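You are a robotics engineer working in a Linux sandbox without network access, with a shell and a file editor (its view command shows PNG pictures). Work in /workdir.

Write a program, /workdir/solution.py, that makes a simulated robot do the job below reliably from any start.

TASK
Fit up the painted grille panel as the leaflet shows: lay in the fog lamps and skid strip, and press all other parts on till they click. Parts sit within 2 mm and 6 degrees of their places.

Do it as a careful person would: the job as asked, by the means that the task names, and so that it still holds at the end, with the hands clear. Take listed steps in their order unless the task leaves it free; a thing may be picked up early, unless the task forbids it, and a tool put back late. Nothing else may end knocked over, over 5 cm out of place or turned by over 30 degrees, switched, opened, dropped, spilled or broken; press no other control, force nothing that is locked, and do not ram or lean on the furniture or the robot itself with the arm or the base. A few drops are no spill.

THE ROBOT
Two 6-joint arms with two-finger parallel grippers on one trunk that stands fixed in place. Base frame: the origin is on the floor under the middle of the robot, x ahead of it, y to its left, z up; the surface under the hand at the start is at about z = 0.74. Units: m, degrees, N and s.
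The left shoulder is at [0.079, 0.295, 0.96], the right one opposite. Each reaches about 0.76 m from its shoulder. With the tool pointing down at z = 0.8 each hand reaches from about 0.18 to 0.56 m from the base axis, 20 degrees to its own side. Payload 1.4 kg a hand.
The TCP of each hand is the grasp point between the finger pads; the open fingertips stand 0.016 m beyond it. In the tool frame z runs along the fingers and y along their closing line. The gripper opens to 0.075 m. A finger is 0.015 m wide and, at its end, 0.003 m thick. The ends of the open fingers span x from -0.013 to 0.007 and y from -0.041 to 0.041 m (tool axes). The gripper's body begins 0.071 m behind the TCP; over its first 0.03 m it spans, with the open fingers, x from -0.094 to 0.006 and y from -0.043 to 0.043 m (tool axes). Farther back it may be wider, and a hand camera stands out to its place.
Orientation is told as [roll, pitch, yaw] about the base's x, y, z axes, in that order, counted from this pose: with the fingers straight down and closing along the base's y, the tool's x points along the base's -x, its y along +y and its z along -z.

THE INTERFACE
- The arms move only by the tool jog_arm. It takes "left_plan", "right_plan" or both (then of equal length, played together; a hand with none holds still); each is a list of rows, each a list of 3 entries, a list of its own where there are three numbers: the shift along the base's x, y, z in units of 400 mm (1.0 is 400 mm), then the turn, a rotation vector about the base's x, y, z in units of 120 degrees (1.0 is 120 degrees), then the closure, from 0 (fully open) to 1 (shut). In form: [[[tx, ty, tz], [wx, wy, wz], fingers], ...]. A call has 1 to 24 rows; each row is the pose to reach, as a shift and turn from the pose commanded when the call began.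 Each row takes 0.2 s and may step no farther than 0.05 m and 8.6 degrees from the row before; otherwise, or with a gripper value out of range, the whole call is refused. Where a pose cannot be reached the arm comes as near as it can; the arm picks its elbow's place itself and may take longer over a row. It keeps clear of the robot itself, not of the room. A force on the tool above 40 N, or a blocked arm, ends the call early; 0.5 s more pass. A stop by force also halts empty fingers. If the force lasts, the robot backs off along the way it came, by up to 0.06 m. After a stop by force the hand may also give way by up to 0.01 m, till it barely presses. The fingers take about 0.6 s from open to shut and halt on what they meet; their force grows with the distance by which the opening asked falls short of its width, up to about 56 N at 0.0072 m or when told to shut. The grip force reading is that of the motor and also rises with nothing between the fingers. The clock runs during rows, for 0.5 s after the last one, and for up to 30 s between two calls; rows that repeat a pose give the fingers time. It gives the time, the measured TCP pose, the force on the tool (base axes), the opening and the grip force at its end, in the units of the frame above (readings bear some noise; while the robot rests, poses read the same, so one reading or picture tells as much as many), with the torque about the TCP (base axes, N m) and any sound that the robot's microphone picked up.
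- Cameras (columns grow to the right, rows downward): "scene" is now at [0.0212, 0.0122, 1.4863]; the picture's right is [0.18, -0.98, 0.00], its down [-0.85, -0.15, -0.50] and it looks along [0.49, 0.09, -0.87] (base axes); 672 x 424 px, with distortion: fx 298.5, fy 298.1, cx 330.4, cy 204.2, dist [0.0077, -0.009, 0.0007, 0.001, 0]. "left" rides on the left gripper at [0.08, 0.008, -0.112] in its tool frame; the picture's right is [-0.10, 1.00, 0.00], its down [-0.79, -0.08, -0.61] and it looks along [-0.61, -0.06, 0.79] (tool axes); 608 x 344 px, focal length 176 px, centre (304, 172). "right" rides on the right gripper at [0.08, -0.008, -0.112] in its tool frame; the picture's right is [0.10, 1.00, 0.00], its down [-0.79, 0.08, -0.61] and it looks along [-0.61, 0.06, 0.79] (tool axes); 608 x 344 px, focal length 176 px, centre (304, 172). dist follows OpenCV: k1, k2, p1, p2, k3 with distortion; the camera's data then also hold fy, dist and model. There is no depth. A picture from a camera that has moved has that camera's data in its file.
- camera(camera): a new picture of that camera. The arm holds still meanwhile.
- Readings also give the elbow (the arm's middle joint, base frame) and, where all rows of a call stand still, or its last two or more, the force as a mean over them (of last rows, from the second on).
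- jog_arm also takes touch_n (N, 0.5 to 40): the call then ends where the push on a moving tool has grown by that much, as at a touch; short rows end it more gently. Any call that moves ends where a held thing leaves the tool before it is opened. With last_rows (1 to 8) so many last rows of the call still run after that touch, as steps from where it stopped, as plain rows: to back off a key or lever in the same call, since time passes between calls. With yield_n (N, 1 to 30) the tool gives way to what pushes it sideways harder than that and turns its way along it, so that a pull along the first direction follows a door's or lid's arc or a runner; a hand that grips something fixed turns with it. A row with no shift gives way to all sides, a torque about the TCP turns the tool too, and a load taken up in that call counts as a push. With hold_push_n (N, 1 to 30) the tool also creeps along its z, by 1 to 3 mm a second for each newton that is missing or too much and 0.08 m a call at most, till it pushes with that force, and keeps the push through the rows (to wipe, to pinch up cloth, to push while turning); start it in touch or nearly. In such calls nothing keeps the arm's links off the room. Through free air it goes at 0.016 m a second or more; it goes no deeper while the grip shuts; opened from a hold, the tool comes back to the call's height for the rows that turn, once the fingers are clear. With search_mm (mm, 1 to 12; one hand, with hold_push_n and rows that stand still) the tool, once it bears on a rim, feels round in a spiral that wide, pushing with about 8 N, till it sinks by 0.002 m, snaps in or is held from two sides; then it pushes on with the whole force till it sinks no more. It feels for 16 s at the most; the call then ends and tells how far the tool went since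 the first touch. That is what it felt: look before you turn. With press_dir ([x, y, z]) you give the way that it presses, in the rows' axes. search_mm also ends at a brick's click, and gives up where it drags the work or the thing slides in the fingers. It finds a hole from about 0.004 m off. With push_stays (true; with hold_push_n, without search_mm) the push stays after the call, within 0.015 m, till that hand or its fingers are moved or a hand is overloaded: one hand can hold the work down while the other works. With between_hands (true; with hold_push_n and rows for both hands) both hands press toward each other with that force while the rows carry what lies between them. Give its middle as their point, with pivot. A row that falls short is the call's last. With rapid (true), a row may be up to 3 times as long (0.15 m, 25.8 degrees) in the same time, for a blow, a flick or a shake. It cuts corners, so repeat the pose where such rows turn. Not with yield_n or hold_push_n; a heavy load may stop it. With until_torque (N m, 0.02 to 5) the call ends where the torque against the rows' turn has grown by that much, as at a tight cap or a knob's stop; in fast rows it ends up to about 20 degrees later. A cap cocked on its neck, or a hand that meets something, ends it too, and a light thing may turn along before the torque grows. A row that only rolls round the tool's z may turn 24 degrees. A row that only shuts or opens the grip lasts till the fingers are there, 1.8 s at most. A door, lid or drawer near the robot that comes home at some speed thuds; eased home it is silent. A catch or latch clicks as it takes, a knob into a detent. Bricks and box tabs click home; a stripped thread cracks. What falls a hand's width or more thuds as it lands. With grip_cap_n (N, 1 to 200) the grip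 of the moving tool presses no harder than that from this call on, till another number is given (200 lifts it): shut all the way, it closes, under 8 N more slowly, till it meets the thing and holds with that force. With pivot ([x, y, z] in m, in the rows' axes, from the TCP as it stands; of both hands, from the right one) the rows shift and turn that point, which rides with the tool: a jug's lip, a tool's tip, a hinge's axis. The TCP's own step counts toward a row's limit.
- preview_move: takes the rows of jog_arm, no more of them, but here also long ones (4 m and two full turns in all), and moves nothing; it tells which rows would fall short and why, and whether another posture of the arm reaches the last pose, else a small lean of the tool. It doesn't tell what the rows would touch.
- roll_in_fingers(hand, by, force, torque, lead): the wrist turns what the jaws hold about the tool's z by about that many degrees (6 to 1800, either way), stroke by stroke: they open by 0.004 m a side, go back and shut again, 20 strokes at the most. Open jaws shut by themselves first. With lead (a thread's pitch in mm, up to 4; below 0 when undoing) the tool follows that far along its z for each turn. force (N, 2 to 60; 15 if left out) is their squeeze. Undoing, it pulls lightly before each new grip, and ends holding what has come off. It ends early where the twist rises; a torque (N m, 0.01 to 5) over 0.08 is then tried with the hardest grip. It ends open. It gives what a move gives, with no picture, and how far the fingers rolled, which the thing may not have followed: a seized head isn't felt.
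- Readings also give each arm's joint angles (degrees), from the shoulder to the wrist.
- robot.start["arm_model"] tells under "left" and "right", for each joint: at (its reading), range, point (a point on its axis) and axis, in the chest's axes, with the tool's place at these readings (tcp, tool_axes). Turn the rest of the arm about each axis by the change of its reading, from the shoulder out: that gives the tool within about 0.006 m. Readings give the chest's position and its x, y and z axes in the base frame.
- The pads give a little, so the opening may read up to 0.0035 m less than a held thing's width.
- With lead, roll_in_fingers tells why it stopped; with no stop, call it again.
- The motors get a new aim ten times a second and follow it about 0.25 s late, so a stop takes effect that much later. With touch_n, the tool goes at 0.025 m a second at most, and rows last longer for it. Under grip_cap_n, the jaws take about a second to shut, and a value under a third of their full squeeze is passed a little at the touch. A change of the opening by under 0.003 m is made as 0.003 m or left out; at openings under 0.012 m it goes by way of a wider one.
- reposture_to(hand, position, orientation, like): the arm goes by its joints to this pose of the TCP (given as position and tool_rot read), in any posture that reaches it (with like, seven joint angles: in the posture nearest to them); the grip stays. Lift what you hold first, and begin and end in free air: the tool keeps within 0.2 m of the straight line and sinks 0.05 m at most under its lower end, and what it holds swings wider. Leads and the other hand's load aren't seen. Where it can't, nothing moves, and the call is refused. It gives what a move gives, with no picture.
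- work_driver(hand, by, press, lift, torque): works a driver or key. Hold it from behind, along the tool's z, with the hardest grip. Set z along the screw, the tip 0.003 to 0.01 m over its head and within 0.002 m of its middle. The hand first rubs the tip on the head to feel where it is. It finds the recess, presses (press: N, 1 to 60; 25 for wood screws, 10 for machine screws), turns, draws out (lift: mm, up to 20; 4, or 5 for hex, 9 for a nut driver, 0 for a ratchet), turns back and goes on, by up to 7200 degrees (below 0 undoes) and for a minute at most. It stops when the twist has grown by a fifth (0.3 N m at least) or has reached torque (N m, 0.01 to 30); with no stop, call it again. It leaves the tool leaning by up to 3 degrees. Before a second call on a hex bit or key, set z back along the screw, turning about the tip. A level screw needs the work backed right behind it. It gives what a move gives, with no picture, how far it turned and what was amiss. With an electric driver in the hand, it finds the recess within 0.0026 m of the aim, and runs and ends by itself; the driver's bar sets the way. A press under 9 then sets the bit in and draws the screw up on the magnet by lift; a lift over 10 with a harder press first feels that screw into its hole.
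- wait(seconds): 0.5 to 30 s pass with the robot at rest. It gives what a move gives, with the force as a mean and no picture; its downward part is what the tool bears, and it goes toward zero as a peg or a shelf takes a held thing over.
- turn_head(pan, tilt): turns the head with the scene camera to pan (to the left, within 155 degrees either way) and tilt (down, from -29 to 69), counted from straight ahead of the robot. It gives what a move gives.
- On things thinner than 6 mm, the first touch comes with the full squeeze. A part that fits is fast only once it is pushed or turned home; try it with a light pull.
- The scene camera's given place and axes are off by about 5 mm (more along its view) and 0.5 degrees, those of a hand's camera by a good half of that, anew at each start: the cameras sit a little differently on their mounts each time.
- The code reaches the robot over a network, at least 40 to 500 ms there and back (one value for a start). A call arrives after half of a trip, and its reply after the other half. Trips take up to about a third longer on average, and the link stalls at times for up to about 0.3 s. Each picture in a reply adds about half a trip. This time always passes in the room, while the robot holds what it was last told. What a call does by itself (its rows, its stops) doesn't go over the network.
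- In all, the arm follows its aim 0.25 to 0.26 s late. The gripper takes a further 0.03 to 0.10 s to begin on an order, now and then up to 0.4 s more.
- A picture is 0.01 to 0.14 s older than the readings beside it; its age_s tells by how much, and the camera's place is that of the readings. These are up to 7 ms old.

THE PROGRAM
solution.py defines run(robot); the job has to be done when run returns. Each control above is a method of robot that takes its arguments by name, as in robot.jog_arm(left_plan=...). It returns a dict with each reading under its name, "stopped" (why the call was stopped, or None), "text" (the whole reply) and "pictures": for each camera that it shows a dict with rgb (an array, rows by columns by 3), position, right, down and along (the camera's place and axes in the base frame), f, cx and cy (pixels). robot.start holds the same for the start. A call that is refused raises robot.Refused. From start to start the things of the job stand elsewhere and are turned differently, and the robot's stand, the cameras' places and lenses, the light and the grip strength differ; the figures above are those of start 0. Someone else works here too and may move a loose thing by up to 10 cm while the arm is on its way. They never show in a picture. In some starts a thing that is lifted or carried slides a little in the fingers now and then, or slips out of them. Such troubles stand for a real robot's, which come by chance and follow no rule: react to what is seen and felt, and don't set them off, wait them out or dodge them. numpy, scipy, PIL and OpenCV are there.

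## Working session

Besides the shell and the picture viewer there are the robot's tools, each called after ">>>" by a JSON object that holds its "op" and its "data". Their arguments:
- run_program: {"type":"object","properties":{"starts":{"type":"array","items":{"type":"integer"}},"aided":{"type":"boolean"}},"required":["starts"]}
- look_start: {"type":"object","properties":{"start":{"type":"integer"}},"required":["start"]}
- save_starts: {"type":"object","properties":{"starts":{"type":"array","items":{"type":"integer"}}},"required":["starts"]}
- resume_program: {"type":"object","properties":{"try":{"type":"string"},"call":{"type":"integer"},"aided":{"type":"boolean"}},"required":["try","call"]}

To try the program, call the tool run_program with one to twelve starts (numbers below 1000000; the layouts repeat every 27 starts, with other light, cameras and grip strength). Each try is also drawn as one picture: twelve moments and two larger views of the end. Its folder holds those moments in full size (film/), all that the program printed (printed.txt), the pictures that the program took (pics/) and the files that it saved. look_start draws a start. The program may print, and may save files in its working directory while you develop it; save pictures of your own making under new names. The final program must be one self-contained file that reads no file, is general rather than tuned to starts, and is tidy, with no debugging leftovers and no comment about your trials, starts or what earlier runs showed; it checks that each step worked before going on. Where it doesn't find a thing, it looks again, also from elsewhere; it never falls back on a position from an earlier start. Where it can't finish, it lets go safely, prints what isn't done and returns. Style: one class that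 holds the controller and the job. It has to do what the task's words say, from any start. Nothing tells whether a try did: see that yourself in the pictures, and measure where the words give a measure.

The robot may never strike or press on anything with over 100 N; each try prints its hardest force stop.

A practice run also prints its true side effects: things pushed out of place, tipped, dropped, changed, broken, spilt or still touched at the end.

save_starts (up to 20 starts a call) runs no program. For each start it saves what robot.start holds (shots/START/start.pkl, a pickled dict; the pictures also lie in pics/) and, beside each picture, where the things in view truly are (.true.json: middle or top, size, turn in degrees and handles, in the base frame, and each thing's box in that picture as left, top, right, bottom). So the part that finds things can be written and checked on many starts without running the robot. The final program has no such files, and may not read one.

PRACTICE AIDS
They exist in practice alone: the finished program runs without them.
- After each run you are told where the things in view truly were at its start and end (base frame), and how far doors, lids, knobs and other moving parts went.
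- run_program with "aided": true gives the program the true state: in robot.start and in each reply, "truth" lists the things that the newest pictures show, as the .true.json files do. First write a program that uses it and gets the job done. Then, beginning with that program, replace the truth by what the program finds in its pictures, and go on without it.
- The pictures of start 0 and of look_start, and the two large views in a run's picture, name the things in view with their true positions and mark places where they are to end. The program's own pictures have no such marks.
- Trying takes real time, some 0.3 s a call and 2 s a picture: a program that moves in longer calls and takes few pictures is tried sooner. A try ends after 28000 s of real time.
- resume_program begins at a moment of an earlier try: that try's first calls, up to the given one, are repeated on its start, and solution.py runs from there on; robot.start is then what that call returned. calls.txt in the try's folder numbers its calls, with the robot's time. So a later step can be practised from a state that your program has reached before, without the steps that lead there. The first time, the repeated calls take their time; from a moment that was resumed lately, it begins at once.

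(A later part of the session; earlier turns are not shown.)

```bash
cd /workdir && cat src/f_job.py
```

```text
FRICTION = np.array([0.17, 0.33, 0.26, 0.15, 0.19, 0.16]) * DEG
STIFFNESS = np.array([80, 80, 80, 10, 10, 10])
PARKED = {"left": shift(0.12, 0.56, 1.0) @ turn("z", 70 * DEG) @ FINGERS_DOWN,
          "right": shift(0.12, -0.56, 1.0) @ turn("z", -70 * DEG) @ FINGERS_DOWN}
VIEWPOINTS = [(0.32, 0.05, -80), (0.31, 0.27, -85), (0.5, 0.2, -40), (0.3, 0.5, -60), (0.5, 0.45, -20)]
PLATFORM = make_shape([], [(prism(oblong(344, 896), 800, 875), BLACK)])


def middle(part):
    return apply(part.pose, part.kind.shape.centre)


def overlap(part, other):
    """Whether two sightings are of the same thing."""
    first, second = (apply(p.pose, p.kind.shape.centre + np.outer(np.linspace(-0.25, 0.25, 15), [p.kind.length, 0, 0]))
                     for p in (part, other))
    return norm(first[:, None, :2] - second[:, :2]).min() < 0.008 + 0.3 * (part.kind.width + other.kind.width)


class GrilleFitter:
    """The controller and the job. A step that fails raises RuntimeError and is tried again from a fresh look."""

    def __init__(self, robot):
        self.robot = robot
        self.arms = [SimpleNamespace(name=name, belief=new_belief(STATE_SIGMA), joints=np.zeros(6), play=0.0, moves=0,
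                                     opening=WIDEST, held=None, parked=False) for name in SHOULDER]
        self.ground, self.table = np.full(MAP_SIZE, TABLE_Z, np.float32), np.zeros(MAP_SIZE, bool)
        self.panel, self.attempt, self.room = None, None, make_room([], self.ground)
        self.parts, self.blocks, self.failures, self.clicks = [], [], [], 0
        self.note(robot.start)
        for arm in self.arms:
            arm.belief.mean[GIVE], arm.command = GIVE_MEAN, arm.reading
            arm.mount = inverse(arm.reading) @ read_picture(robot.start["pictures"][arm.name]).pose

    # Moving

    def note(self, reply):
        for arm in self.arms:
            reading = shift(*reply[arm.name + "_position"])
            reading[:3, :3] = Rotation.from_euler("xyz", reply[arm.name + "_tool_rot"], degrees=True).as_matrix()
            self.follow(arm, reading @ FINGERS_DOWN)
            arm.gap, arm.force = reply[arm.name + "_gripper_width"], np.array(reply[arm.name + "_wrist_force"])
        self.clicks += reply["text"].count("snap")

    def follow(self, arm, reading):
        joints = backward(inverse(SHOULDER[arm.name]) @ reading)
        step = joints - arm.joints
        arm.reading, arm.joints, arm.play = reading, joints, np.clip(arm.play - step[0] / GIVE_MEAN[0], -1, 1)
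        keep = np.exp(-norm(step) / 0.6 - min(10 * norm(step), 0.03))
        stretched = 1 + max(50 - joints[2] / DEG, 0) / 8
        loosen(arm.belief, LOCAL, LOCAL_SIGMA * stretched * np.sqrt(1 - keep**2), keep)

    def tool(self, arm, states=None):
        return true_tool(arm, arm.belief.mean if states is None else states, arm.joints)

    def jog(self, arm, goals, speed):
        """Commands a list of poses; raises if the arm is stopped on the way."""
        poses = [arm.command]
        for goal in goals:
            step = to_vector(inverse(poses[-1]) @ goal)
            count = int(max(5 * norm(step[:3]) / speed, norm(step[3:]) / (8 * DEG))) + 1
            poses += list(poses[-1] @ to_pose(np.outer(np.arange(1, count + 1) / count, step)))
        for first in range(1, len(poses), 24):
            batch = np.array(poses[first:first + 24])
            rows = [[(step[:3] / 0.4).tolist(), (step[3:] / DEG / 120).tolist(), float(max(1 - arm.opening / WIDEST, 0))]
                    for step in difference(batch, arm.command)]
            reply = self.robot.jog_arm(**{arm.name + "_plan": rows})
            self.note(reply)
            arm.parked, arm.command = False, batch[-1]
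            if reply["stopped"] or "out of reach" in reply["text"]:
                arm.command, arm.moves = arm.reading, 0
                raise RuntimeError(f"the {arm.name} arm was held up: {reply['stopped'] or 'out of reach'}")

    def steer(self, arm, waypoints, speed):
        """Goes through joint readings, leading each joint by its friction. Returns how far off the tool ends."""
        lead = np.clip(backward(inverse(SHOULDER[arm.name]) @ arm.command) - arm.joints, -FRICTION, FRICTION)
        waypoints, commands = np.clip(waypoints, JOINT_LOW, JOINT_HIGH), []
        for last, joints in zip([arm.joints, *waypoints], waypoints):
            sliding = FRICTION * np.sign(joints - last)
            lead = sliding + (lead - sliding) * np.exp(-np.abs(joints - last) / (0.15 * DEG))
            commands.append(SHOULDER[arm.name] @ forward(joints + lead))
        self.jog(arm, commands + commands[-1:] * 2, speed)
        return difference(arm.reading, SHOULDER[arm.name] @ forward(waypoints[-1]))

    def go(self, arm, *tools, speed=0.06):
        """Takes the tool along straight lines through poses in the room. Returns how far off it ends."""
        route = [self.tool(arm)]
        for tool in tools:
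            step = to_vector(inverse(route[-1]) @ tool)
            count = int(6 * norm(step[:3]) / speed) + 1
            route += list(route[-1] @ to_pose(np.outer(np.arange(1, count + 1) / count, step)))
        return self.steer(arm, joints_for(arm, np.array(route[1:])), 0.2)[:3]

    def settle(self, arm, tool, tolerance):
        """Goes to a pose more exactly than friction allows in one move."""
        lead = np.zeros(3)
        for _ in range(5):
            error = self.go(arm, shift(*lead) @ tool) + lead
            if norm(error) < tolerance:
                break
            lead -= 0.6 * np.clip(error, -4 * MM, 4 * MM)

    def set_jaws(self, arm, opening):
        arm.opening = opening
        self.jog(arm, [arm.command] * 5, 0.2)

    def rise(self, arm, height):
        self.go(arm, shift(z=height) @ self.tool(arm))

    def touch_down(self, arm, tool):
        """Lowers the tool a little past a pose, and farther if need be, until something bears it."""
        for beyond in (6 * MM, 11 * MM, 17 * MM, 24 * MM):
            if self.go(arm, shift(z=-beyond) @ tool, speed=0.04)[2] > 3.2 * MM:
                return
        raise RuntimeError(f"the {arm.name} hand met nothing on its way down")

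    def press(self, arm, forces=(13, 21, 28, 33)):
        """Bears straight down, harder each time, until there is a click; tells whether there was one."""
        joints, clicks, gain = arm.joints, self.clicks, 1.0
        heights = apply(forward(joints + 1e-5 * np.eye(7, 6)), PAD)[:, 2]
        per_newton = (heights[6] - heights[:6]) / 1e-5 / STIFFNESS
        for force in forces:
            self.jog(arm, [SHOULDER[arm.name] @ forward(joints + gain * force * per_newton)] * 3, 0.06)
            gain = np.clip(gain * force / max(norm(arm.force), 1), 0.6, 1.3)
            if self.clicks > clicks:
                break
        self.jog(arm, [SHOULDER[arm.name] @ forward(arm.joints - 0.08 * norm(arm.force) * per_newton)] * 3, 0.06)
        return self.clicks > clicks

    def travel(self, arm, tool):
        for other in self.arms:
            if other is not arm:
                self.park(other)
        self.attempt = arm.name, tool
        self.cross(arm, joints_for(arm, tool))

    def park(self, arm):
        if not arm.parked:
            self.cross(arm, backward(inverse(SHOULDER[arm.name]) @ PARKED[arm.name]))
            arm.parked = True

    def cross(self, arm, goal):
        """Up, across and down to a posture, drawing the arm in or out if something tall stands in the way."""
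        count = int(np.abs((goal - arm.joints) * [1.5, 1, 1, 1, 1, 1]).max() / (6 * DEG)) + 2
        direct = true_tool(arm, arm.belief.mean, np.linspace(arm.joints, goal, count))
        points = np.vstack([finger_points(arm.gap), finger_points(arm.opening), HAND_POINTS])
        if arm.held:
            points = np.vstack([points, apply(self.in_hand(arm), arm.held.kind.shape.points[::5])])
        inward = unit((SHOULDER[arm.name] - direct)[:, :2, 3]) * np.minimum(3 * np.sin(np.linspace(0, np.pi, count)), 1)[:, None]
        routes = []
        for pull in (0, -0.04, 0.04, -0.08, 0.08, -0.14, 0.14, 0.2):
            route = shift(*(pull * inward).T) @ direct
            level = (route[:, 2, 3] - clearance(self.room.coarse, apply(route, points))).max() + 0.02
            route[:, 2, 3] = np.maximum(route[:, 2, 3], min(level, 0.87))
            cramped = np.maximum(0.01 - platform_gap(apply(route, points)), 0).sum()
            blocked = (clearance(self.room.coarse, apply(route, points)) < 0).sum()
            routes.append((abs(pull) + 20 * cramped + blocked, route))
        joints = joints_for(arm, min(routes, key=lambda entry: entry[0])[1])
        error = self.steer(arm, np.vstack([joints[:1], joints, joints[-1:], goal]), 0.12 if arm.held else 0.22)
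        # The robot doesn't tell which pose it was last commanded; moves through free air show it.
        arm.moves += 1
        arm.command = nudged(arm.command, arm.command[:3, 3], error / min(arm.moves, 6))

    # Seeing

    def take_picture(self, camera):
        reply = self.robot.camera(camera=camera)
        self.clicks += reply["text"].count("snap")
        return read_picture(reply["pictures"][camera])

    def hand_bodies(self, arm):
        return [(FINGERS[side], shift(y=side * arm.gap / 2)) for side in FINGERS] + [(PALM, shift())]

    def panel_bodies(self):
        return [(PANEL, self.panel)] + [(part.kind.shape, part.pose) for part in self.parts if part.fitted]

    def camera(self, arm, states):
        return self.tool(arm, states) @ arm.mount @ to_pose(states[..., MOUNT])

    def in_view(self, arm, leaving_out):
        """The bodies that may hide something from a hand's camera, in its frame."""
        bodies = moved(self.tool(arm), self.hand_bodies(arm))
        bodies += [(part.kind.shape, self.part_pose(arm) if part is arm.held else part.pose) for part in self.parts
                   if not any(part is other for other in leaving_out)]
        return moved(inverse(self.camera(arm, arm.belief.mean)), bodies)

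    def look(self, arm):
        """Takes a picture with a hand's camera and learns from the panel in it where the hand truly is."""
        picture = self.take_picture(arm.name)
        self.follow(arm, picture.pose @ inverse(arm.mount))
        marks = [part for part in self.parts if part.fitted and WOOD not in part.kind.shape.colours]
        fit = trace(picture, arm.belief, lambda states: inverse(self.camera(arm, states)),
                    [(PANEL, self.panel)] + [(part.kind.shape, part.pose) for part in marks], self.in_view(arm, marks))
        picture.placed = fit.share > 0.6 and fit.length > 30
        if picture.placed:
            arm.belief = fit
        picture.pose = self.camera(arm, arm.belief.mean)
        return picture

    def attend(self, arm, pose, about, sigma):
        """Starts a new estimate of the pose of a part: in the room or, if it is held, in the tool's frame."""
        arm.focus = pose, about
        loosen(arm.belief, PART, np.multiply(sigma, [MM, MM, MM, DEG, DEG, DEG]))

    def in_hand(self, arm, states=None):
        return nudged(*arm.focus, (arm.belief.mean if states is None else states)[..., PART])

    def part_pose(self, arm, states=None):
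        return self.tool(arm, states) @ self.in_hand(arm, states) if arm.held else self.in_hand(arm, states)

    def trace_part(self, arm, picture, part, belief):
        others = self.in_view(arm, [part]) + [(PANEL, inverse(self.camera(arm, belief.mean)) @ self.panel)]
        return trace(picture, belief, lambda states: inverse(self.camera(arm, states)) @ self.part_pose(arm, states),
                     [(part.kind.shape, shift())], others)

    def sight(self, arm, picture, part):
        """Fits a part to a picture; tells whether it is there."""
        fit = self.trace_part(arm, picture, part, arm.belief)
        if fit.share > 0.4:
            arm.belief = fit
            part.pose = self.part_pose(arm)
        return fit.share > 0.4

    def assume_level(self, arm, pose, points, level, sigma):
        """Takes in that the lowest of some points, which ride on pose(arm, states), lies at a height."""
        lowest = points[apply(pose(arm), points)[:, 2].argmin()]
        arm.belief = adjust(arm.belief, lambda states: apply(pose(arm, states), lowest)[:, 2:] - level, sigma)

    def calibrate(self, arm):
        """Finds the hand's camera against its fingers, then the arm's errors from views of the panel."""
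        side = np.sign(SHOULDER[arm.name][1, 3])
        centre = apply(self.panel, [-0.1 * side, -0.03, 0])
        centre[0] = min(centre[0], 0.45)
        bearing = np.arctan2(*(centre - SHOULDER[arm.name][:3, 3])[1::-1])
        self.travel(arm, shift(0.4, 0.42 * side, 0.86) @ turn("y", 10 * DEG) @ FINGERS_DOWN)
        for opening in (WIDEST, 0.025):
            self.set_jaws(arm, opening)
            fit = trace(self.take_picture(arm.name), arm.belief,
                        lambda states: inverse(arm.mount @ to_pose(states[..., MOUNT])), self.hand_bodies(arm), [])
            if fit.share > 0.5:
                arm.belief = fit
        arm.opening = WIDEST
        placed = 0
        for yaw, pitch, height in ((0, -10, 0.11), (70, -10, 0.08), (30, -32, 0.08), (-40, -5, 0.08), (0, 0, 0.13)):
            self.travel(arm, shift(*centre) @ shift(z=height) @ turn("z", bearing + side * yaw * DEG)
                        @ turn("y", pitch * DEG) @ FINGERS_DOWN)
            placed += self.look(arm).placed
            if placed == 4:
                break
        if placed < 2:
            raise RuntimeError(f"the {arm.name} hand's camera doesn't find the panel")

    def loose(self, kind):
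        """The likeliest sightings of a kind, no more than there are places left for it."""
        parts = sorted((part for part in self.parts if part.kind is kind), key=lambda part: (not part.fitted, -part.merit))
        return [part for part in parts[:len(kind.seats)] if not part.fitted]

    def forget(self, *parts):
        self.parts = [part for part in self.parts if not any(part is other for other in parts)]

    def missing(self, kind):
        """Whether a kind is still to be found. A slat's length is only sure once all slats are told apart."""
        return any(self.open_seats(other) and not self.loose(other) for other in (SLATS if kind in SLATS else [kind]))

    def map_room(self, leaving_out=None):
        parts = [part for kind in LEAFLET for part in self.loose(kind) if part is not leaving_out]
        self.room = make_room(self.panel_bodies() + self.blocks + [(part.kind.shape, part.pose) for part in parts], self.ground)
        self.room.failures, self.room.table = self.failures, self.table

    def survey(self):
        """Looks over the table from the head, with both arms out of the way."""
        for arm in self.arms:
            self.park(arm)
        for pan, tilt in np.roll([(0, 60), (-12, 55), (12, 64)], -len(self.failures), 0).tolist():
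            self.robot.turn_head(pan=pan, tilt=tilt)
            picture = self.take_picture("scene")
            panel = find_panel(picture)
            if panel is not None:
                break
        else:
            raise RuntimeError("the panel isn't in sight")
        self.panel = panel if self.panel is None else self.panel
        picture.pose = self.panel @ inverse(panel) @ picture.pose
        view = lay_out(picture, self.panel_bodies() + [(PLATFORM, shift())], 1.4)
        parts, bulky = find_things(view)
        self.parts = [part for part in self.parts if part.fitted] + parts
        self.blocks = find_block(view) or self.blocks
        self.ground, self.table = np.float32(TABLE_Z + 0.25 * bulky), ~grown(~view.table, 0.02)
        self.map_room()

    def notice(self, arm, picture, reach):
        """Brings the list of parts up to date with those that lie in full view of a hand's camera."""
        hiding = self.panel_bodies() + moved(self.tool(arm), self.hand_bodies(arm)) + [(PLATFORM, shift())]
        found = find_things(lay_out(picture, hiding, reach))[0]
        for part in found:
            rivals = [other for other in self.parts if not other.fitted and overlap(part, other)]
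            longer = all(part.kind in SLATS and other.kind.length < part.kind.length for other in rivals)
            if part.quality > 0.45 and (part.whole or longer):
                self.forget(*rivals)
                self.parts.append(part)
                part.merit -= 0.5 * (not part.whole)
        return found

    def look_round(self, kind):
        """Looks for a kind of part with the hands' cameras, which see where the head doesn't."""
        for (x, y, yaw), arm in [(point, arm) for point in VIEWPOINTS for arm in self.arms]:
            side = np.sign(SHOULDER[arm.name][1, 3])
            arm.opening = WIDEST
            self.travel(arm, shift(x, side * y, 0.88) @ turn("z", side * yaw * DEG) @ turn("y", 15 * DEG) @ FINGERS_DOWN)
            self.notice(arm, self.look(arm), 0.42)
            if not self.missing(kind):
                break
        if not self.loose(kind):
            raise RuntimeError(f"no {kind.name} is in sight")

    # Handling

    def choose(self, kind, seats):
        """Plans the next carry for whichever part of a kind and whichever of its seats go together best."""
        options = []
        for part in self.loose(kind):
            self.map_room(part)
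            options += [(plan_carry(self.arms, self.room, part, seat, direct=True), seat) for seat in seats]
        plan, seat = min(options, key=lambda option: (option[0].cost, option[0].reach))
        return self.plan(plan.part, seat), seat

    def plan(self, part, seat):
        self.map_room(part)
        plan = plan_carry(self.arms, self.room, part, seat)
        if np.isinf(plan.cost):
            raise RuntimeError(f"the {part.kind.name} is out of reach")
        return plan

    def hover(self, plan, height):
        """The pose over a part from which the fingers come down round it."""
        grasp = plan.part.pose @ plan.approach
        top = apply(plan.part.pose, plan.part.kind.shape.corners)[:, 2].max()
        return shift(z=top + height - apply(grasp, finger_points(plan.width + 0.02))[:, 2].min()) @ grasp

    def inspect(self, plan):
        """Looks closely at a part on the table; tells whether it lies as it seemed to."""
        arm, part, kind, expected = plan.arm, plan.part, plan.part.kind, plan.part.pose
        self.map_room()
        arm.opening = plan.width + 0.025
        self.travel(arm, self.hover(plan, 0.032))
        picture = self.look(arm)
        if kind.length < 0.1:
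            found = [other for other in self.notice(arm, picture, 0.27) if other.kind is kind]
            nearest = min(found, key=lambda other: norm(middle(other) - middle(part)), default=None)
            self.forget(part, nearest)
            if not nearest:
                raise RuntimeError(f"the {kind.name} isn't where it was")
            self.parts.append(part)
            part.pose = min(nearest.pose @ kind.turns, key=lambda pose: norm(difference(pose, expected)[3:]))
            part.tilt, part.merit = nearest.tilt, nearest.merit + 0.5
        yaw_doubt = 8 if part.tilt else 0.4 / kind.length if kind.length else 0
        doubt = 3 if kind.length < 0.1 else 7
        self.attend(arm, part.pose, middle(part), [doubt, doubt, 0, 0, 0, yaw_doubt])
        if not self.sight(arm, picture, part) and kind.length > 0.1:
            raise RuntimeError(f"the {kind.name} isn't where it was")
        change = difference(part.pose, expected)
        return norm(change[:3]) < 0.025 and norm(change[3:]) < 15 * DEG

    def pick(self, plan):
        arm, part = plan.arm, plan.part
        self.map_room(part)
        arm.opening = plan.width + next((spare for spare in (16 * MM, 12 * MM, 9 * MM) if clearance(
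            self.room.fine, apply(part.pose @ plan.approach, finger_points(plan.width + spare + 4 * MM))) > 0), 6 * MM)
        self.go(arm, self.hover(plan, 0.008))
        self.sight(arm, self.look(arm), part)
        grasp, tips = part.pose @ plan.approach, finger_points(arm.gap)
        self.go(arm, self.hover(plan, 0.004))
        self.touch_down(arm, shift(z=TABLE_Z - apply(grasp, tips)[:, 2].min()) @ grasp)
        if apply(self.tool(arm), tips)[:, 2].min() > TABLE_Z + 8 * MM:
            raise RuntimeError(f"the fingers met something beside the {part.kind.name}")
        self.assume_level(arm, self.tool, tips, TABLE_Z + 0.2 * MM, 0.4 * MM)
        self.sight(arm, self.look(arm), part)
        self.settle(arm, part.pose @ plan.approach, 1.3 * MM)
        self.set_jaws(arm, 0)
        if abs(arm.gap + MM - plan.width) > (1.8 * MM if plan.seat is not None else 0.5 * plan.width):
            raise RuntimeError(f"the fingers missed the {part.kind.name}")
        slip = to_vector(shift(*-PAD) @ inverse(self.tool(arm)) @ part.pose @ plan.approach @ shift(*PAD))
        arm.held = part
        self.attend(arm, nudged(inverse(plan.grip), PAD, slip * [1, 0, 1, 0, 1, 0]), PAD, [0.8, 0.3, 0.3, 0.5, 0.7, 0.7])
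        self.sight(arm, self.look(arm), part)
        arm.grip, arm.taken_from = self.in_hand(arm), self.part_pose(arm)
        self.rise(arm, 0.015)

    def check_grip(self, arm):
        """Looks where the held part is against the hand and the panel; it may have slid in the fingers."""
        if arm.gap < 4 * MM:
            raise RuntimeError(f"the {arm.held.kind.name} slipped out of the fingers")
        picture = self.look(arm)
        fits = []
        for sigma in ([3, 0.3, 2, 0.5, 5, 0.5], [0.7, 0.2, 0.2, 0.3, 0.4, 0.5]):
            self.attend(arm, arm.grip, PAD, sigma)
            fits.append(self.trace_part(arm, picture, arm.held, arm.belief))
        slid, stayed = fits
        if slid.share > max(0.55, stayed.share + 0.2):
            arm.belief = slid
            arm.grip = self.in_hand(arm)
        elif stayed.share > 0.45:
            arm.belief = stayed

    def holding_at(self, arm, pose, height=0.0):
        return shift(z=height) @ pose @ inverse(self.in_hand(arm))

    def let_go(self, arm):
        self.set_jaws(arm, arm.gap + 0.009)
        arm.held = None
        self.rise(arm, 0.035)

    def put_down(self, arm, pose):
        self.travel(arm, self.holding_at(arm, pose, 0.02))
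        self.check_grip(arm)
        self.touch_down(arm, self.holding_at(arm, pose))
        self.rise(arm, 0.5 * MM)
        arm.held.pose = shift(*difference(self.part_pose(arm), pose)[:2]) @ pose
        self.let_go(arm)

    def dip(self, arm, pose):
        """Lowers the held part toward a pose until it bears lightly on whatever is there."""
        kind = arm.held.kind
        heights = kind.stub + np.array([4, 3, -18 if kind in SLATS else -13]) * MM
        lift = max(heights[0] - difference(self.part_pose(arm), pose)[2], 0)
        self.go(arm, shift(z=lift) @ self.tool(arm), *[self.holding_at(arm, pose, height) for height in heights], speed=0.035)
        self.check_grip(arm)
        error = to_vector(inverse(pose) @ self.part_pose(arm))
        if kind is SKID_STRIP and 0.7 * MM < error[2] < 2.2 * MM:
            # One end is in the recess: slide it on till the other one drops in.
            self.go(arm, *[self.holding_at(arm, pose @ shift(x=np.sign(error[4]) * along), -7 * MM) for along in (0, 0.02, 0)])
            self.check_grip(arm)

    def insert(self, plan):
        """Dips the held part at its place, and at points round it, until it sinks in. Tells whether it is home."""
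        arm, kind, clicks = plan.arm, plan.part.kind, self.clicks
        upright = not plan.part.tilt and (plan.end @ plan.grip)[2, 2] < -np.cos(35 * DEG) and plan.end[2, 2] > np.cos(6 * DEG)
        self.travel(arm, self.holding_at(arm, plan.end, kind.stub + 0.016))
        self.check_grip(arm)
        self.go(arm, self.holding_at(arm, plan.end, kind.stub + 0.005))
        self.check_grip(arm)
        drift = 0.3 * difference(self.part_pose(arm), plan.end) * [1, 1, 0, 0, 0, 1]
        for dip in range(24):
            aim = plan.end @ shift(*kind.spread * (dip % 16) ** 0.5 * turn("z", 2.4 * dip)[:2, 0])
            self.dip(arm, nudged(aim, aim[:3, 3], -drift))
            error = difference(self.part_pose(arm), aim)
            drift += 0.4 * error * [1, 1, 0, 0, 0, 1]
            if self.clicks > clicks:
                return True
            if upright and len(kind.clips):
                if error[2] < kind.stub - 2.5 * MM or dip % 6 == 5:
                    self.go(arm, self.holding_at(arm, self.part_pose(arm), -error[2] - 7 * MM), speed=0.035)
                    if self.clicks > clicks or self.press(arm):
                        return True
            elif error[2] < (0.3 if kind is SKID_STRIP else 0.5) * kind.stub:
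                self.go(arm, self.holding_at(arm, self.part_pose(arm), -error[2] - 2 * MM), speed=0.035)
                return not len(kind.clips)
        raise RuntimeError(f"the {kind.name} doesn't go in")

    def push_home(self, part):
        """Presses a part that lies in its seat with the fingertips; tells whether it clicked."""
        kind = part.kind
        opening = 0.047 if kind is LAMP_RING else 0.0
        hands = (turn("z", np.arange(0, 360, 15) * DEG)[:, None] @ turn("y", np.arange(-36, 13, 4) * DEG)).reshape(-1, 4, 4)
        self.map_room()
        for along in sorted({0, *kind.clips}, key=abs) * 2:
            tools = part.pose @ shift(along, 0, kind.height) @ hands @ FINGERS_DOWN @ shift(z=-FINGER_LENGTH)
            costs = np.array([pose_costs(arm, self.room, shift(z=5 * MM) @ tools, np.full(len(tools), opening))
                              + 3 * arm.parked for arm in self.arms])
            hand, index = np.unravel_index(costs.argmin(), costs.shape)
            arm, tool = self.arms[hand], tools[index]
            if np.isfinite(costs.min()):
                arm.opening = opening
                self.travel(arm, shift(z=0.014) @ tool)
                self.look(arm)
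                self.settle(arm, shift(z=0.009) @ tool, 2 * MM)
                self.touch_down(arm, tool)
                clicked = self.press(arm)
                self.rise(arm, 0.02)
                if clicked:
                    return True
        return False

    # The job

    def carry(self, kind, seats):
        """Takes one part of a kind to one of the seats, or to a place on the table on the way there."""
        if self.missing(kind):
            self.look_round(kind)
        plan, seat = self.choose(kind, seats)
        while not self.inspect(plan):
            plan = self.plan(plan.part, seat)
        arm, part = plan.arm, plan.part
        self.pick(plan)
        if plan.seat is None:
            self.put_down(arm, plan.end)
            return
        home = self.insert(plan)
        part.pose, part.tilt, part.fitted = seat, 0.0, True
        self.let_go(arm)
        if not home and not self.push_home(part):
            print(f"Not done: the {kind.name} lies in its place but didn't click.")

    def recover(self):
        """Frees the hands after a mishap and looks afresh."""
        for arm in self.arms:
            if arm.held and arm.gap > 4 * MM:
                self.rise(arm, 0.03)
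                self.put_down(arm, arm.taken_from)
            elif not arm.parked:
                self.let_go(arm)
        self.survey()

    def open_seats(self, kind):
        taken = [part.pose for part in self.parts if part.fitted and part.kind is kind]
        return [seat for seat in self.panel @ kind.seats if not any(np.allclose(seat, pose) for pose in taken)]

    def fit_all(self, kind):
        upset = False
        for _ in range(4 + 4 * len(kind.seats)):
            try:
                if upset:
                    self.recover()
                if not self.open_seats(kind):
                    return
                self.carry(kind, self.open_seats(kind))
                upset = False
            except RuntimeError as trouble:
                print(f"Trying again: {trouble}.")
                self.failures.append(self.attempt)
                upset = True

    def run(self):
        self.survey()
        for arm in self.arms:
            self.calibrate(arm)
        for kind in LEAFLET:
            self.fit_all(kind)
        self.survey()
```

```bash
cd /workdir && cat src/a_core.py src/b_shapes.py
```

```text
"""Fits up the grille panel: finds each part, takes it, sets it in its place and presses it home."""
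from types import SimpleNamespace

import cv2
import numpy as np
from scipy.ndimage import map_coordinates
from scipy.spatial import ConvexHull
from scipy.spatial.transform import Rotation

MM = 0.001
DEG = np.pi / 180
TABLE_Z = 0.74
PANEL_Z = 0.774


# Poses are 4 x 4 matrices; most helpers also take stacks of them.

def shift(x=0.0, y=0.0, z=0.0):
    offset = np.stack(np.broadcast_arrays(x, y, z), -1)
    pose = np.tile(np.eye(4), offset.shape[:-1] + (1, 1))
    pose[..., :3, 3] = offset
    return pose


def turn(axis, angle):
    i, j = {"x": (1, 2), "y": (2, 0), "z": (0, 1)}[axis]
    pose = np.tile(np.eye(4), np.shape(angle) + (1, 1))
    pose[..., i, i] = pose[..., j, j] = np.cos(angle)
    pose[..., j, i] = np.sin(angle)
    pose[..., i, j] = -np.sin(angle)
    return pose


def to_pose(vector):
    """Pose from a shift and a rotation vector."""
    vector = np.asarray(vector, float)
    pose = shift(vector[..., 0], vector[..., 1], vector[..., 2])
    pose[..., :3, :3] = Rotation.from_rotvec(vector[..., 3:]).as_matrix()
    return pose


def to_vector(pose):
    return np.concatenate([pose[..., :3, 3], Rotation.from_matrix(pose[..., :3, :3]).as_rotvec()], -1)


def inverse(pose):
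    return np.linalg.inv(pose)


def apply(pose, points):
    points = np.asarray(points, float)
    if points.ndim == 1:
        return pose[..., :3, :3] @ points + pose[..., :3, 3]
    return points @ np.swapaxes(pose[..., :3, :3], -1, -2) + pose[..., None, :3, 3]


def norm(vectors):
    return np.linalg.norm(vectors, axis=-1)


def difference(pose, origin):
    """The shift and the rotation vector that lead from one pose to another."""
    return np.concatenate([(pose - origin)[..., :3, 3], to_vector(pose @ inverse(origin))[..., 3:]], -1)


# The arm. Joints: azimuth, shoulder, elbow, wrist pitch, wrist swing, roll.

SHOULDER = {"left": shift(0.06, 0.3, 0.96), "right": shift(0.06, -0.3, 0.96)}
FINGERS_DOWN = turn("y", np.pi)
WRIST_TO_TOOL = shift(-0.044, 0, -0.1663) @ FINGERS_DOWN
SHOULDER_OFFSET, UPPER_ARM, FOREARM, FOREARM_BEND, WRIST_LINK = 0.02, 0.264, 0.25224, 13.76 * DEG, 0.074
JOINT_LOW = np.array([-140, -60, 22, -87, -80, -117]) * DEG
JOINT_HIGH = np.array([140, 115, 165, 87, 80, 117]) * DEG


def forward(joints):
    """Tool pose in the shoulder's frame."""
    azimuth, shoulder, elbow, pitch, swing, roll = np.moveaxis(joints, -1, 0)
    return (turn("z", azimuth) @ shift(x=SHOULDER_OFFSET) @ turn("y", shoulder) @ shift(z=UPPER_ARM)
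            @ turn("y", elbow - FOREARM_BEND) @ shift(z=FOREARM) @ turn("y", pitch + FOREARM_BEND - np.pi)
            @ shift(z=-WRIST_LINK) @ turn("x", swing) @ turn("z", roll) @ WRIST_TO_TOOL)


def backward(pose):
    """Joint angles for a tool pose in the shoulder's frame; the elbow is straight if it is too far."""
    wrist = pose @ inverse(WRIST_TO_TOOL)
    azimuth = np.arctan2(wrist[..., 1, 3], wrist[..., 0, 3])
    wrist = turn("z", -azimuth) @ wrist
    lean = np.arctan2(wrist[..., 0, 2], wrist[..., 2, 2])
    swing = -np.arcsin(np.clip(wrist[..., 1, 2], -1, 1))
    roll = np.arctan2(wrist[..., 1, 0], wrist[..., 1, 1])
    out = wrist[..., 0, 3] + WRIST_LINK * np.sin(lean) - SHOULDER_OFFSET
    up = wrist[..., 2, 3] + WRIST_LINK * np.cos(lean)
    bend = np.arccos(np.clip((out**2 + up**2 - UPPER_ARM**2 - FOREARM**2) / (2 * UPPER_ARM * FOREARM), -1, 1))
    shoulder = np.arctan2(out, up) - np.arctan2(FOREARM * np.sin(bend), UPPER_ARM + FOREARM * np.cos(bend))
    elbow = bend + FOREARM_BEND
    return np.stack([azimuth, shoulder, elbow, lean + np.pi - shoulder - elbow, swing, roll], -1)


# What is estimated for each arm: how it differs from its readings, and the pose of the part it deals with.

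OFFSETS, BASE, MOUNT, GIVE, LOCAL, PART = (slice(6 * k, 6 * k + 6) for k in range(6))
LOCAL_SIGMA = np.array([0.09, 0.07, 0.09, 0.17, 0.15, 0.2]) * DEG
GIVE_MEAN = np.array([0.13, 0.045, 0.045, 0.4, 0.17, 0.09]) * DEG
STATE_SIGMA = np.concatenate([np.array([1, 2, 2, 3.5, 1.5, 3.5]) * DEG, [16 * MM, 9 * MM, 9 * MM], [0.7 * DEG] * 3,
                              [2 * MM, 2.5 * MM, 3.5 * MM], [0.35 * DEG] * 3, 0.6 * GIVE_MEAN, LOCAL_SIGMA, [MM] * 6])


def true_joints(arm, states, joints):
    """Joint angles for their readings, with offsets, sag under gravity and play in the gears."""
    _, shoulder, elbow, pitch, _, _ = np.moveaxis(joints, -1, 0)
    upper, fore = UPPER_ARM * np.sin(shoulder), FOREARM * np.sin(shoulder + elbow - FOREARM_BEND)
    hand = apply(forward(joints * [0, 1, 1, 1, 1, 1]), [-0.025, 0, -0.09])
    at_wrist = 6.2 * WRIST_LINK * np.sin(shoulder + elbow + pitch) + 6.9 * (hand[..., 0] - SHOULDER_OFFSET - upper - fore)
    at_elbow = at_wrist + 20.3 * fore
    loads = np.stack(np.broadcast_arrays(arm.play, at_elbow + 32.6 * upper, at_elbow, at_wrist,
                                         -np.tanh(hand[..., 1] / 0.007), 0), -1)
    actual = joints + states[..., OFFSETS] + states[..., LOCAL] + states[..., GIVE] * loads
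    actual[..., 3] += states[..., GIVE][..., 5] * np.tanh(at_wrist / 0.1)
    return actual


def true_tool(arm, states, joints):
    return SHOULDER[arm.name] @ to_pose(states[..., BASE]) @ forward(true_joints(arm, states, joints))


def joints_for(arm, poses):
    """The joint readings at which the tool truly has these poses in the room."""
    joints = wanted = backward(inverse(SHOULDER[arm.name] @ to_pose(arm.belief.mean[BASE])) @ poses)
    for _ in range(2):
        joints = joints + wanted - true_joints(arm, arm.belief.mean, joints)
    return joints


def new_belief(sigma):
    return SimpleNamespace(mean=np.zeros(len(sigma)), cov=np.diag(np.square(sigma)))


def loosen(belief, block, sigma, keep=0.0):
    """Keeps only a share of what is known about a block of the state and adds new doubt."""
    belief.mean[block] *= keep
    belief.cov[block] *= keep
    belief.cov[:, block] *= keep
    belief.cov[block, block] += np.diag(np.square(sigma))


def root_of(belief):
    return np.linalg.cholesky(belief.cov + 1e-14 * np.eye(len(belief.mean)))


def adjust(belief, misfit, sigma, start=None, outlier=np.inf, shared=0.0):
    """The belief after learning that misfit(state) is zero, within sigma and an error shared by all entries."""
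    root, size = root_of(belief), len(belief.mean)
    place = np.append(np.zeros(size) if start is None else np.linalg.solve(root, start - belief.mean), 0)
    for _ in range(3):
        state = belief.mean + root @ place[:size]
        values = misfit(np.vstack([state, state + 1e-3 * root.T]))
        slopes = np.vstack([(values[1:] - values[0]) / 1e-3, np.full(values.shape[1], shared)])
        errors = values[0] + shared * place[size]
        weighted = slopes / np.square(sigma) / (1 + (errors / outlier) ** 2) ** 2
        information = weighted @ slopes.T + np.eye(size + 1)
        place -= np.linalg.solve(information, weighted @ errors + place)
    return SimpleNamespace(mean=belief.mean + root @ place[:size], surprise=norm(place),
                           cov=root @ inverse(information)[:size, :size] @ root.T)


def nudged(pose, about, vector):
    """A pose after a small shift and a turn about a point."""
    return shift(*about) @ to_pose(vector) @ shift(*-about) @ pose


# Shapes are unions of convex solids of one colour each, given in millimetres.

WOOD, BLACK, BLUE, GREY, WHITE, CHROME = range(6)
PALETTE = np.array([[200, 150, 80], [25, 25, 28], [75, 145, 190], [145, 145, 148], [225, 225, 225], [140, 140, 140.0]])


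def prism(outline, low, high):
    return np.array([(x, y, z) for x, y in outline for z in (low, high)], float)


def oblong(length, width, x=0.0, y=0.0, corner=0.0):
    angles = (np.arange(4)[:, None] + np.linspace(0, 1, 4 if corner else 1)) * np.pi / 2
    centres = np.array([[1, 1], [-1, 1], [-1, -1], [1, -1]]) * [length / 2 - corner, width / 2 - corner] + [x, y]
    return (centres[:, None] + corner * np.stack([np.cos(angles), np.sin(angles)], -1)).reshape(-1, 2)


def circle(diameter, x=0.0, y=0.0):
    angles = np.arange(24) * 15 * DEG
    return 0.5035 * diameter * np.stack([np.cos(angles), np.sin(angles)], -1) + [x, y]


def opening(outline, level=0.0):
    """A hole, as the dark patch that it makes in a face."""
    return prism(outline, level, level + 0.05), BLACK


def make_shape(traced, plain=()):
    """Face planes of all solids, and sample points along the edges of those that are traced in pictures."""
    planes, samples, corners = [], [], []
    for index, (points, colour) in enumerate([*traced, *plain]):
        hull = ConvexHull(np.asarray(points) * MM)
        planes.append(np.unique(hull.equations.round(7), axis=0))
        corners.append(hull.points[hull.vertices])
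        for face, side in np.argwhere(hull.neighbors > np.arange(len(hull.neighbors))[:, None]):
            normals = hull.equations[[face, hull.neighbors[face, side]], :3]
            first, last = hull.points[np.delete(hull.simplices[face], side)]
            if index < len(traced) and normals[0] @ normals[1] < 0.9999 and norm(last - first) > 0.3 * MM:
                count = int(np.ceil(norm(last - first) / (3 * MM)))
                step = (last - first) / count
                samples += [[*(first + (k + 0.5) * step), *step, *normals.ravel(), colour] for k in range(count)]
    samples, points = np.reshape(samples, (-1, 13)), np.vstack(corners)
    centre = (points.min(0) + points.max(0)) / 2
    return SimpleNamespace(planes=np.vstack(planes), starts=np.cumsum([0] + [len(p) for p in planes[:-1]]),
                           colours=np.array([colour for _, colour in [*traced, *plain]]), solids=corners,
                           corners=points, centre=centre, radius=norm(points - centre).max(),
                           points=samples[:, :3], steps=samples[:, 3:6], faces=samples[:, 6:12].reshape(-1, 2, 3),
                           paint=samples[:, 12].astype(int))


def make_finger(sections, side):
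    """Each section: z, back x, front x, inner y and outer y, counted from the gripping face."""
    rings = [[(back, side * inner, z), (front, side * inner, z), (front, side * outer, z), (back, side * (inner + 1), z)]
             for z, back, front, inner, outer in sections]
    pieces = [(a + b, BLACK) for a, b in zip(rings, rings[1:])]
    return make_shape(pieces[:-1], pieces[-1:])


FINGER_SECTIONS = [(16.9, -5, 5.9, 0.15, 2.7), (5, -15.9, 6.3, 0.15, 4.5), (-10.8, -29.9, 6.5, 1, 7.2),
                   (-46.3, -58.9, 6.3, 2.6, 22.3), (-66, -72, 6.3, 3, 30)]
FINGERS = {side: make_finger(FINGER_SECTIONS, side) for side in (1, -1)}
PALM = make_shape([], [(prism(oblong(104, 104, -42), -170, -62), BLACK)])

PANEL_OUTLINE = [(-203, -101), (203, -101), (235, -20), (235, 101), (-235, 101), (-235, -20)]
PANEL_HOLES = [[(-83.9, -21.85), (83.9, -21.85), (137.3, 93.3), (-137.3, 93.3)], oblong(300.8, 24.8, 0, -82),
               circle(48.4, -186, 6), circle(48.4, 186, 6), oblong(62.2, 10, -188, 72), oblong(62.2, 10, 188, 72),
               circle(17.3, -124, -30), circle(17.3, 124, -30), oblong(36.3, 16.4, -60, -44),
               oblong(20.2, 16.4, 0, -44), circle(22.4, 60, -44)]
PANEL = make_shape([opening(hole) for hole in PANEL_HOLES],
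                   [(prism(PANEL_OUTLINE, -34, 0), BLUE)] + [(prism(oblong(34, 30, x, 112), -30, -8), GREY) for x in (-180, 180)])


def round_solid(*levels):
    """A turned body from (diameter, height) pairs."""
    return np.array([(x, y, z) for diameter, z in levels for x, y in circle(diameter)])


def make_ring():
    points = round_solid((57, 0), (57, 17.5), (43, 17.5), (43, 14), (48.5, 0)).reshape(5, -1, 3)
    return make_shape([(points[:, [k - 1, k]].reshape(-1, 3), BLACK) for k in range(points.shape[1])])


def make_slat(length):
    return make_shape([(np.vstack([prism(oblong(length, 11), 12, 12.5), prism(oblong(length - 3, 8), 13, 14)]), CHROME)],
                      [(prism(oblong(length - 0.1, 10.9), 0, 12), WOOD)])


def make_plug(stub, sunk, head, height):
    """A painted cap on a stub. Its wall mirrors what is round it."""
    return make_shape([(prism(circle(stub), 0, sunk), BLACK), (round_solid((head - 1, height - 1.8), (head - 4, height)), BLUE)],
                      [(prism(circle(head - 1.1), sunk, height - 1.8), WOOD)])


def make_kind(name, shape, seats, width, sunk, stub, length=0, clips=(0,), tilt=0):
    """A kind of part. Its origin is the middle of its underside, and x runs along it.

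    seats: the places of its origin on the panel; width: across the jaws; sunk: how much of it the fingers must
    leave free; stub: how far it goes in; length: none for round parts; clips: where along x it is pressed;
    tilt: how it lies on the table.
    """
    return SimpleNamespace(name=name, shape=shape, seats=[shift(*np.multiply(seat, MM)) for seat in seats],
                           width=width * MM, sunk=sunk * MM, stub=stub * MM, length=length * MM,
                           clips=np.multiply(clips, MM), tilt=tilt * DEG, height=shape.corners[:, 2].max(),
                           spread=np.array([1.0 if length > 100 else 0.42, 0.42]) * MM,
                           turns=turn("z", np.arange(0, 360, 180 if length else 15) * DEG))


RIVET_PLACES = (-120, -40, 40, 120)
SLATS = [make_kind(name + " chrome slat", make_slat(162 + 26 * k), [(0, 28 * k - 6, -2)], 12, 4, 7, 162 + 26 * k,
                   (-59 - 13 * k, 59 + 13 * k)) for k, name in enumerate(["shortest", "short", "long", "longest"])]
FOG_LAMP = make_kind("fog lamp", make_shape(
    [(prism(circle(48), 0, 27), BLACK)], [(prism(circle(42), 27, 27.5), CHROME), (round_solid((31, 28), (24, 36)), WHITE)]),
    [(-186, 6, -16), (186, 6, -16)], 48, 16, 16, clips=())
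LAMP_RING = make_kind("lamp ring", make_ring(), [(-186, 6, 0), (186, 6, 0)], 57, 3, 12)
RUNNING_LAMP = make_kind("running lamp", make_shape(
    [(prism(oblong(61, 9), 0, 8), BLACK), (prism(oblong(72, 16, corner=4), 7.5, 16), BLACK),
     (prism(oblong(68, 12, corner=3), 16, 19), WHITE)]), [(-188, 72, -8), (188, 72, -8)], 16, 8, 8, 72)
SENSOR = make_kind("parking sensor", make_plug(16.4, 12, 21.6, 21), [(-124, -30, -12), (124, -30, -12)], 22, 12, 12)
TOWING_COVER = make_kind("towing eye cover", make_plug(21.4, 8, 30.6, 17), [(60, -44, -8)], 31, 8, 8)
FRONT_CAMERA = make_kind("front camera", make_shape(
    [(prism(oblong(19.6, 15.4), 0, 11), BLACK), (prism(oblong(26, 22, corner=2), 11, 21.2), GREY)],
    [(round_solid((13, 21), (13, 24), (4, 27)), CHROME)]), [(0, -44, -11)], 22, 11, 11, 26, tilt=90)
RADAR_COVER = make_kind("radar cover", make_shape(
    [(prism(oblong(35.4, 15.4), 0, 8), BLACK),
     (np.vstack([prism(oblong(45.6, 23.4, corner=3), 8.5, 15), prism(oblong(40, 18), 8, 17)]), BLACK)]),
    [(-60, -44, -8)], 24, 8, 8, 46)
SKID_STRIP = make_kind("skid strip", make_shape(
    [(prism(oblong(300, 24), 0, 12), GREY)] + [opening(circle(7.5, x), 12) for x in RIVET_PLACES]),
    [(0, -82, -3)], 24, 3, 3, 300, clips=())
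RIVET = make_kind("push rivet", make_shape(
    [(round_solid((4.6, 0), (6.3, 1), (6.3, 20)), BLACK), (round_solid((15.7, 19.3), (15.7, 25.3), (12.5, 27), (7, 28)), BLACK)]),
    [(x, -82, -10.5) for x in RIVET_PLACES], 16, 19, 19.5, tilt=75)
LEAFLET = [*SLATS[::-1], FOG_LAMP, LAMP_RING, RUNNING_LAMP, SENSOR, TOWING_COVER, FRONT_CAMERA, RADAR_COVER,
           SKID_STRIP, RIVET]
BLOCK = make_kind("block", make_shape([opening(circle(7.5, x, y), 22) for x in (-22, 22) for y in (-22, 22)],
                                      [(prism(oblong(90, 90), 0, 22), WOOD)]), [], 90, 0, 0, 90)
```

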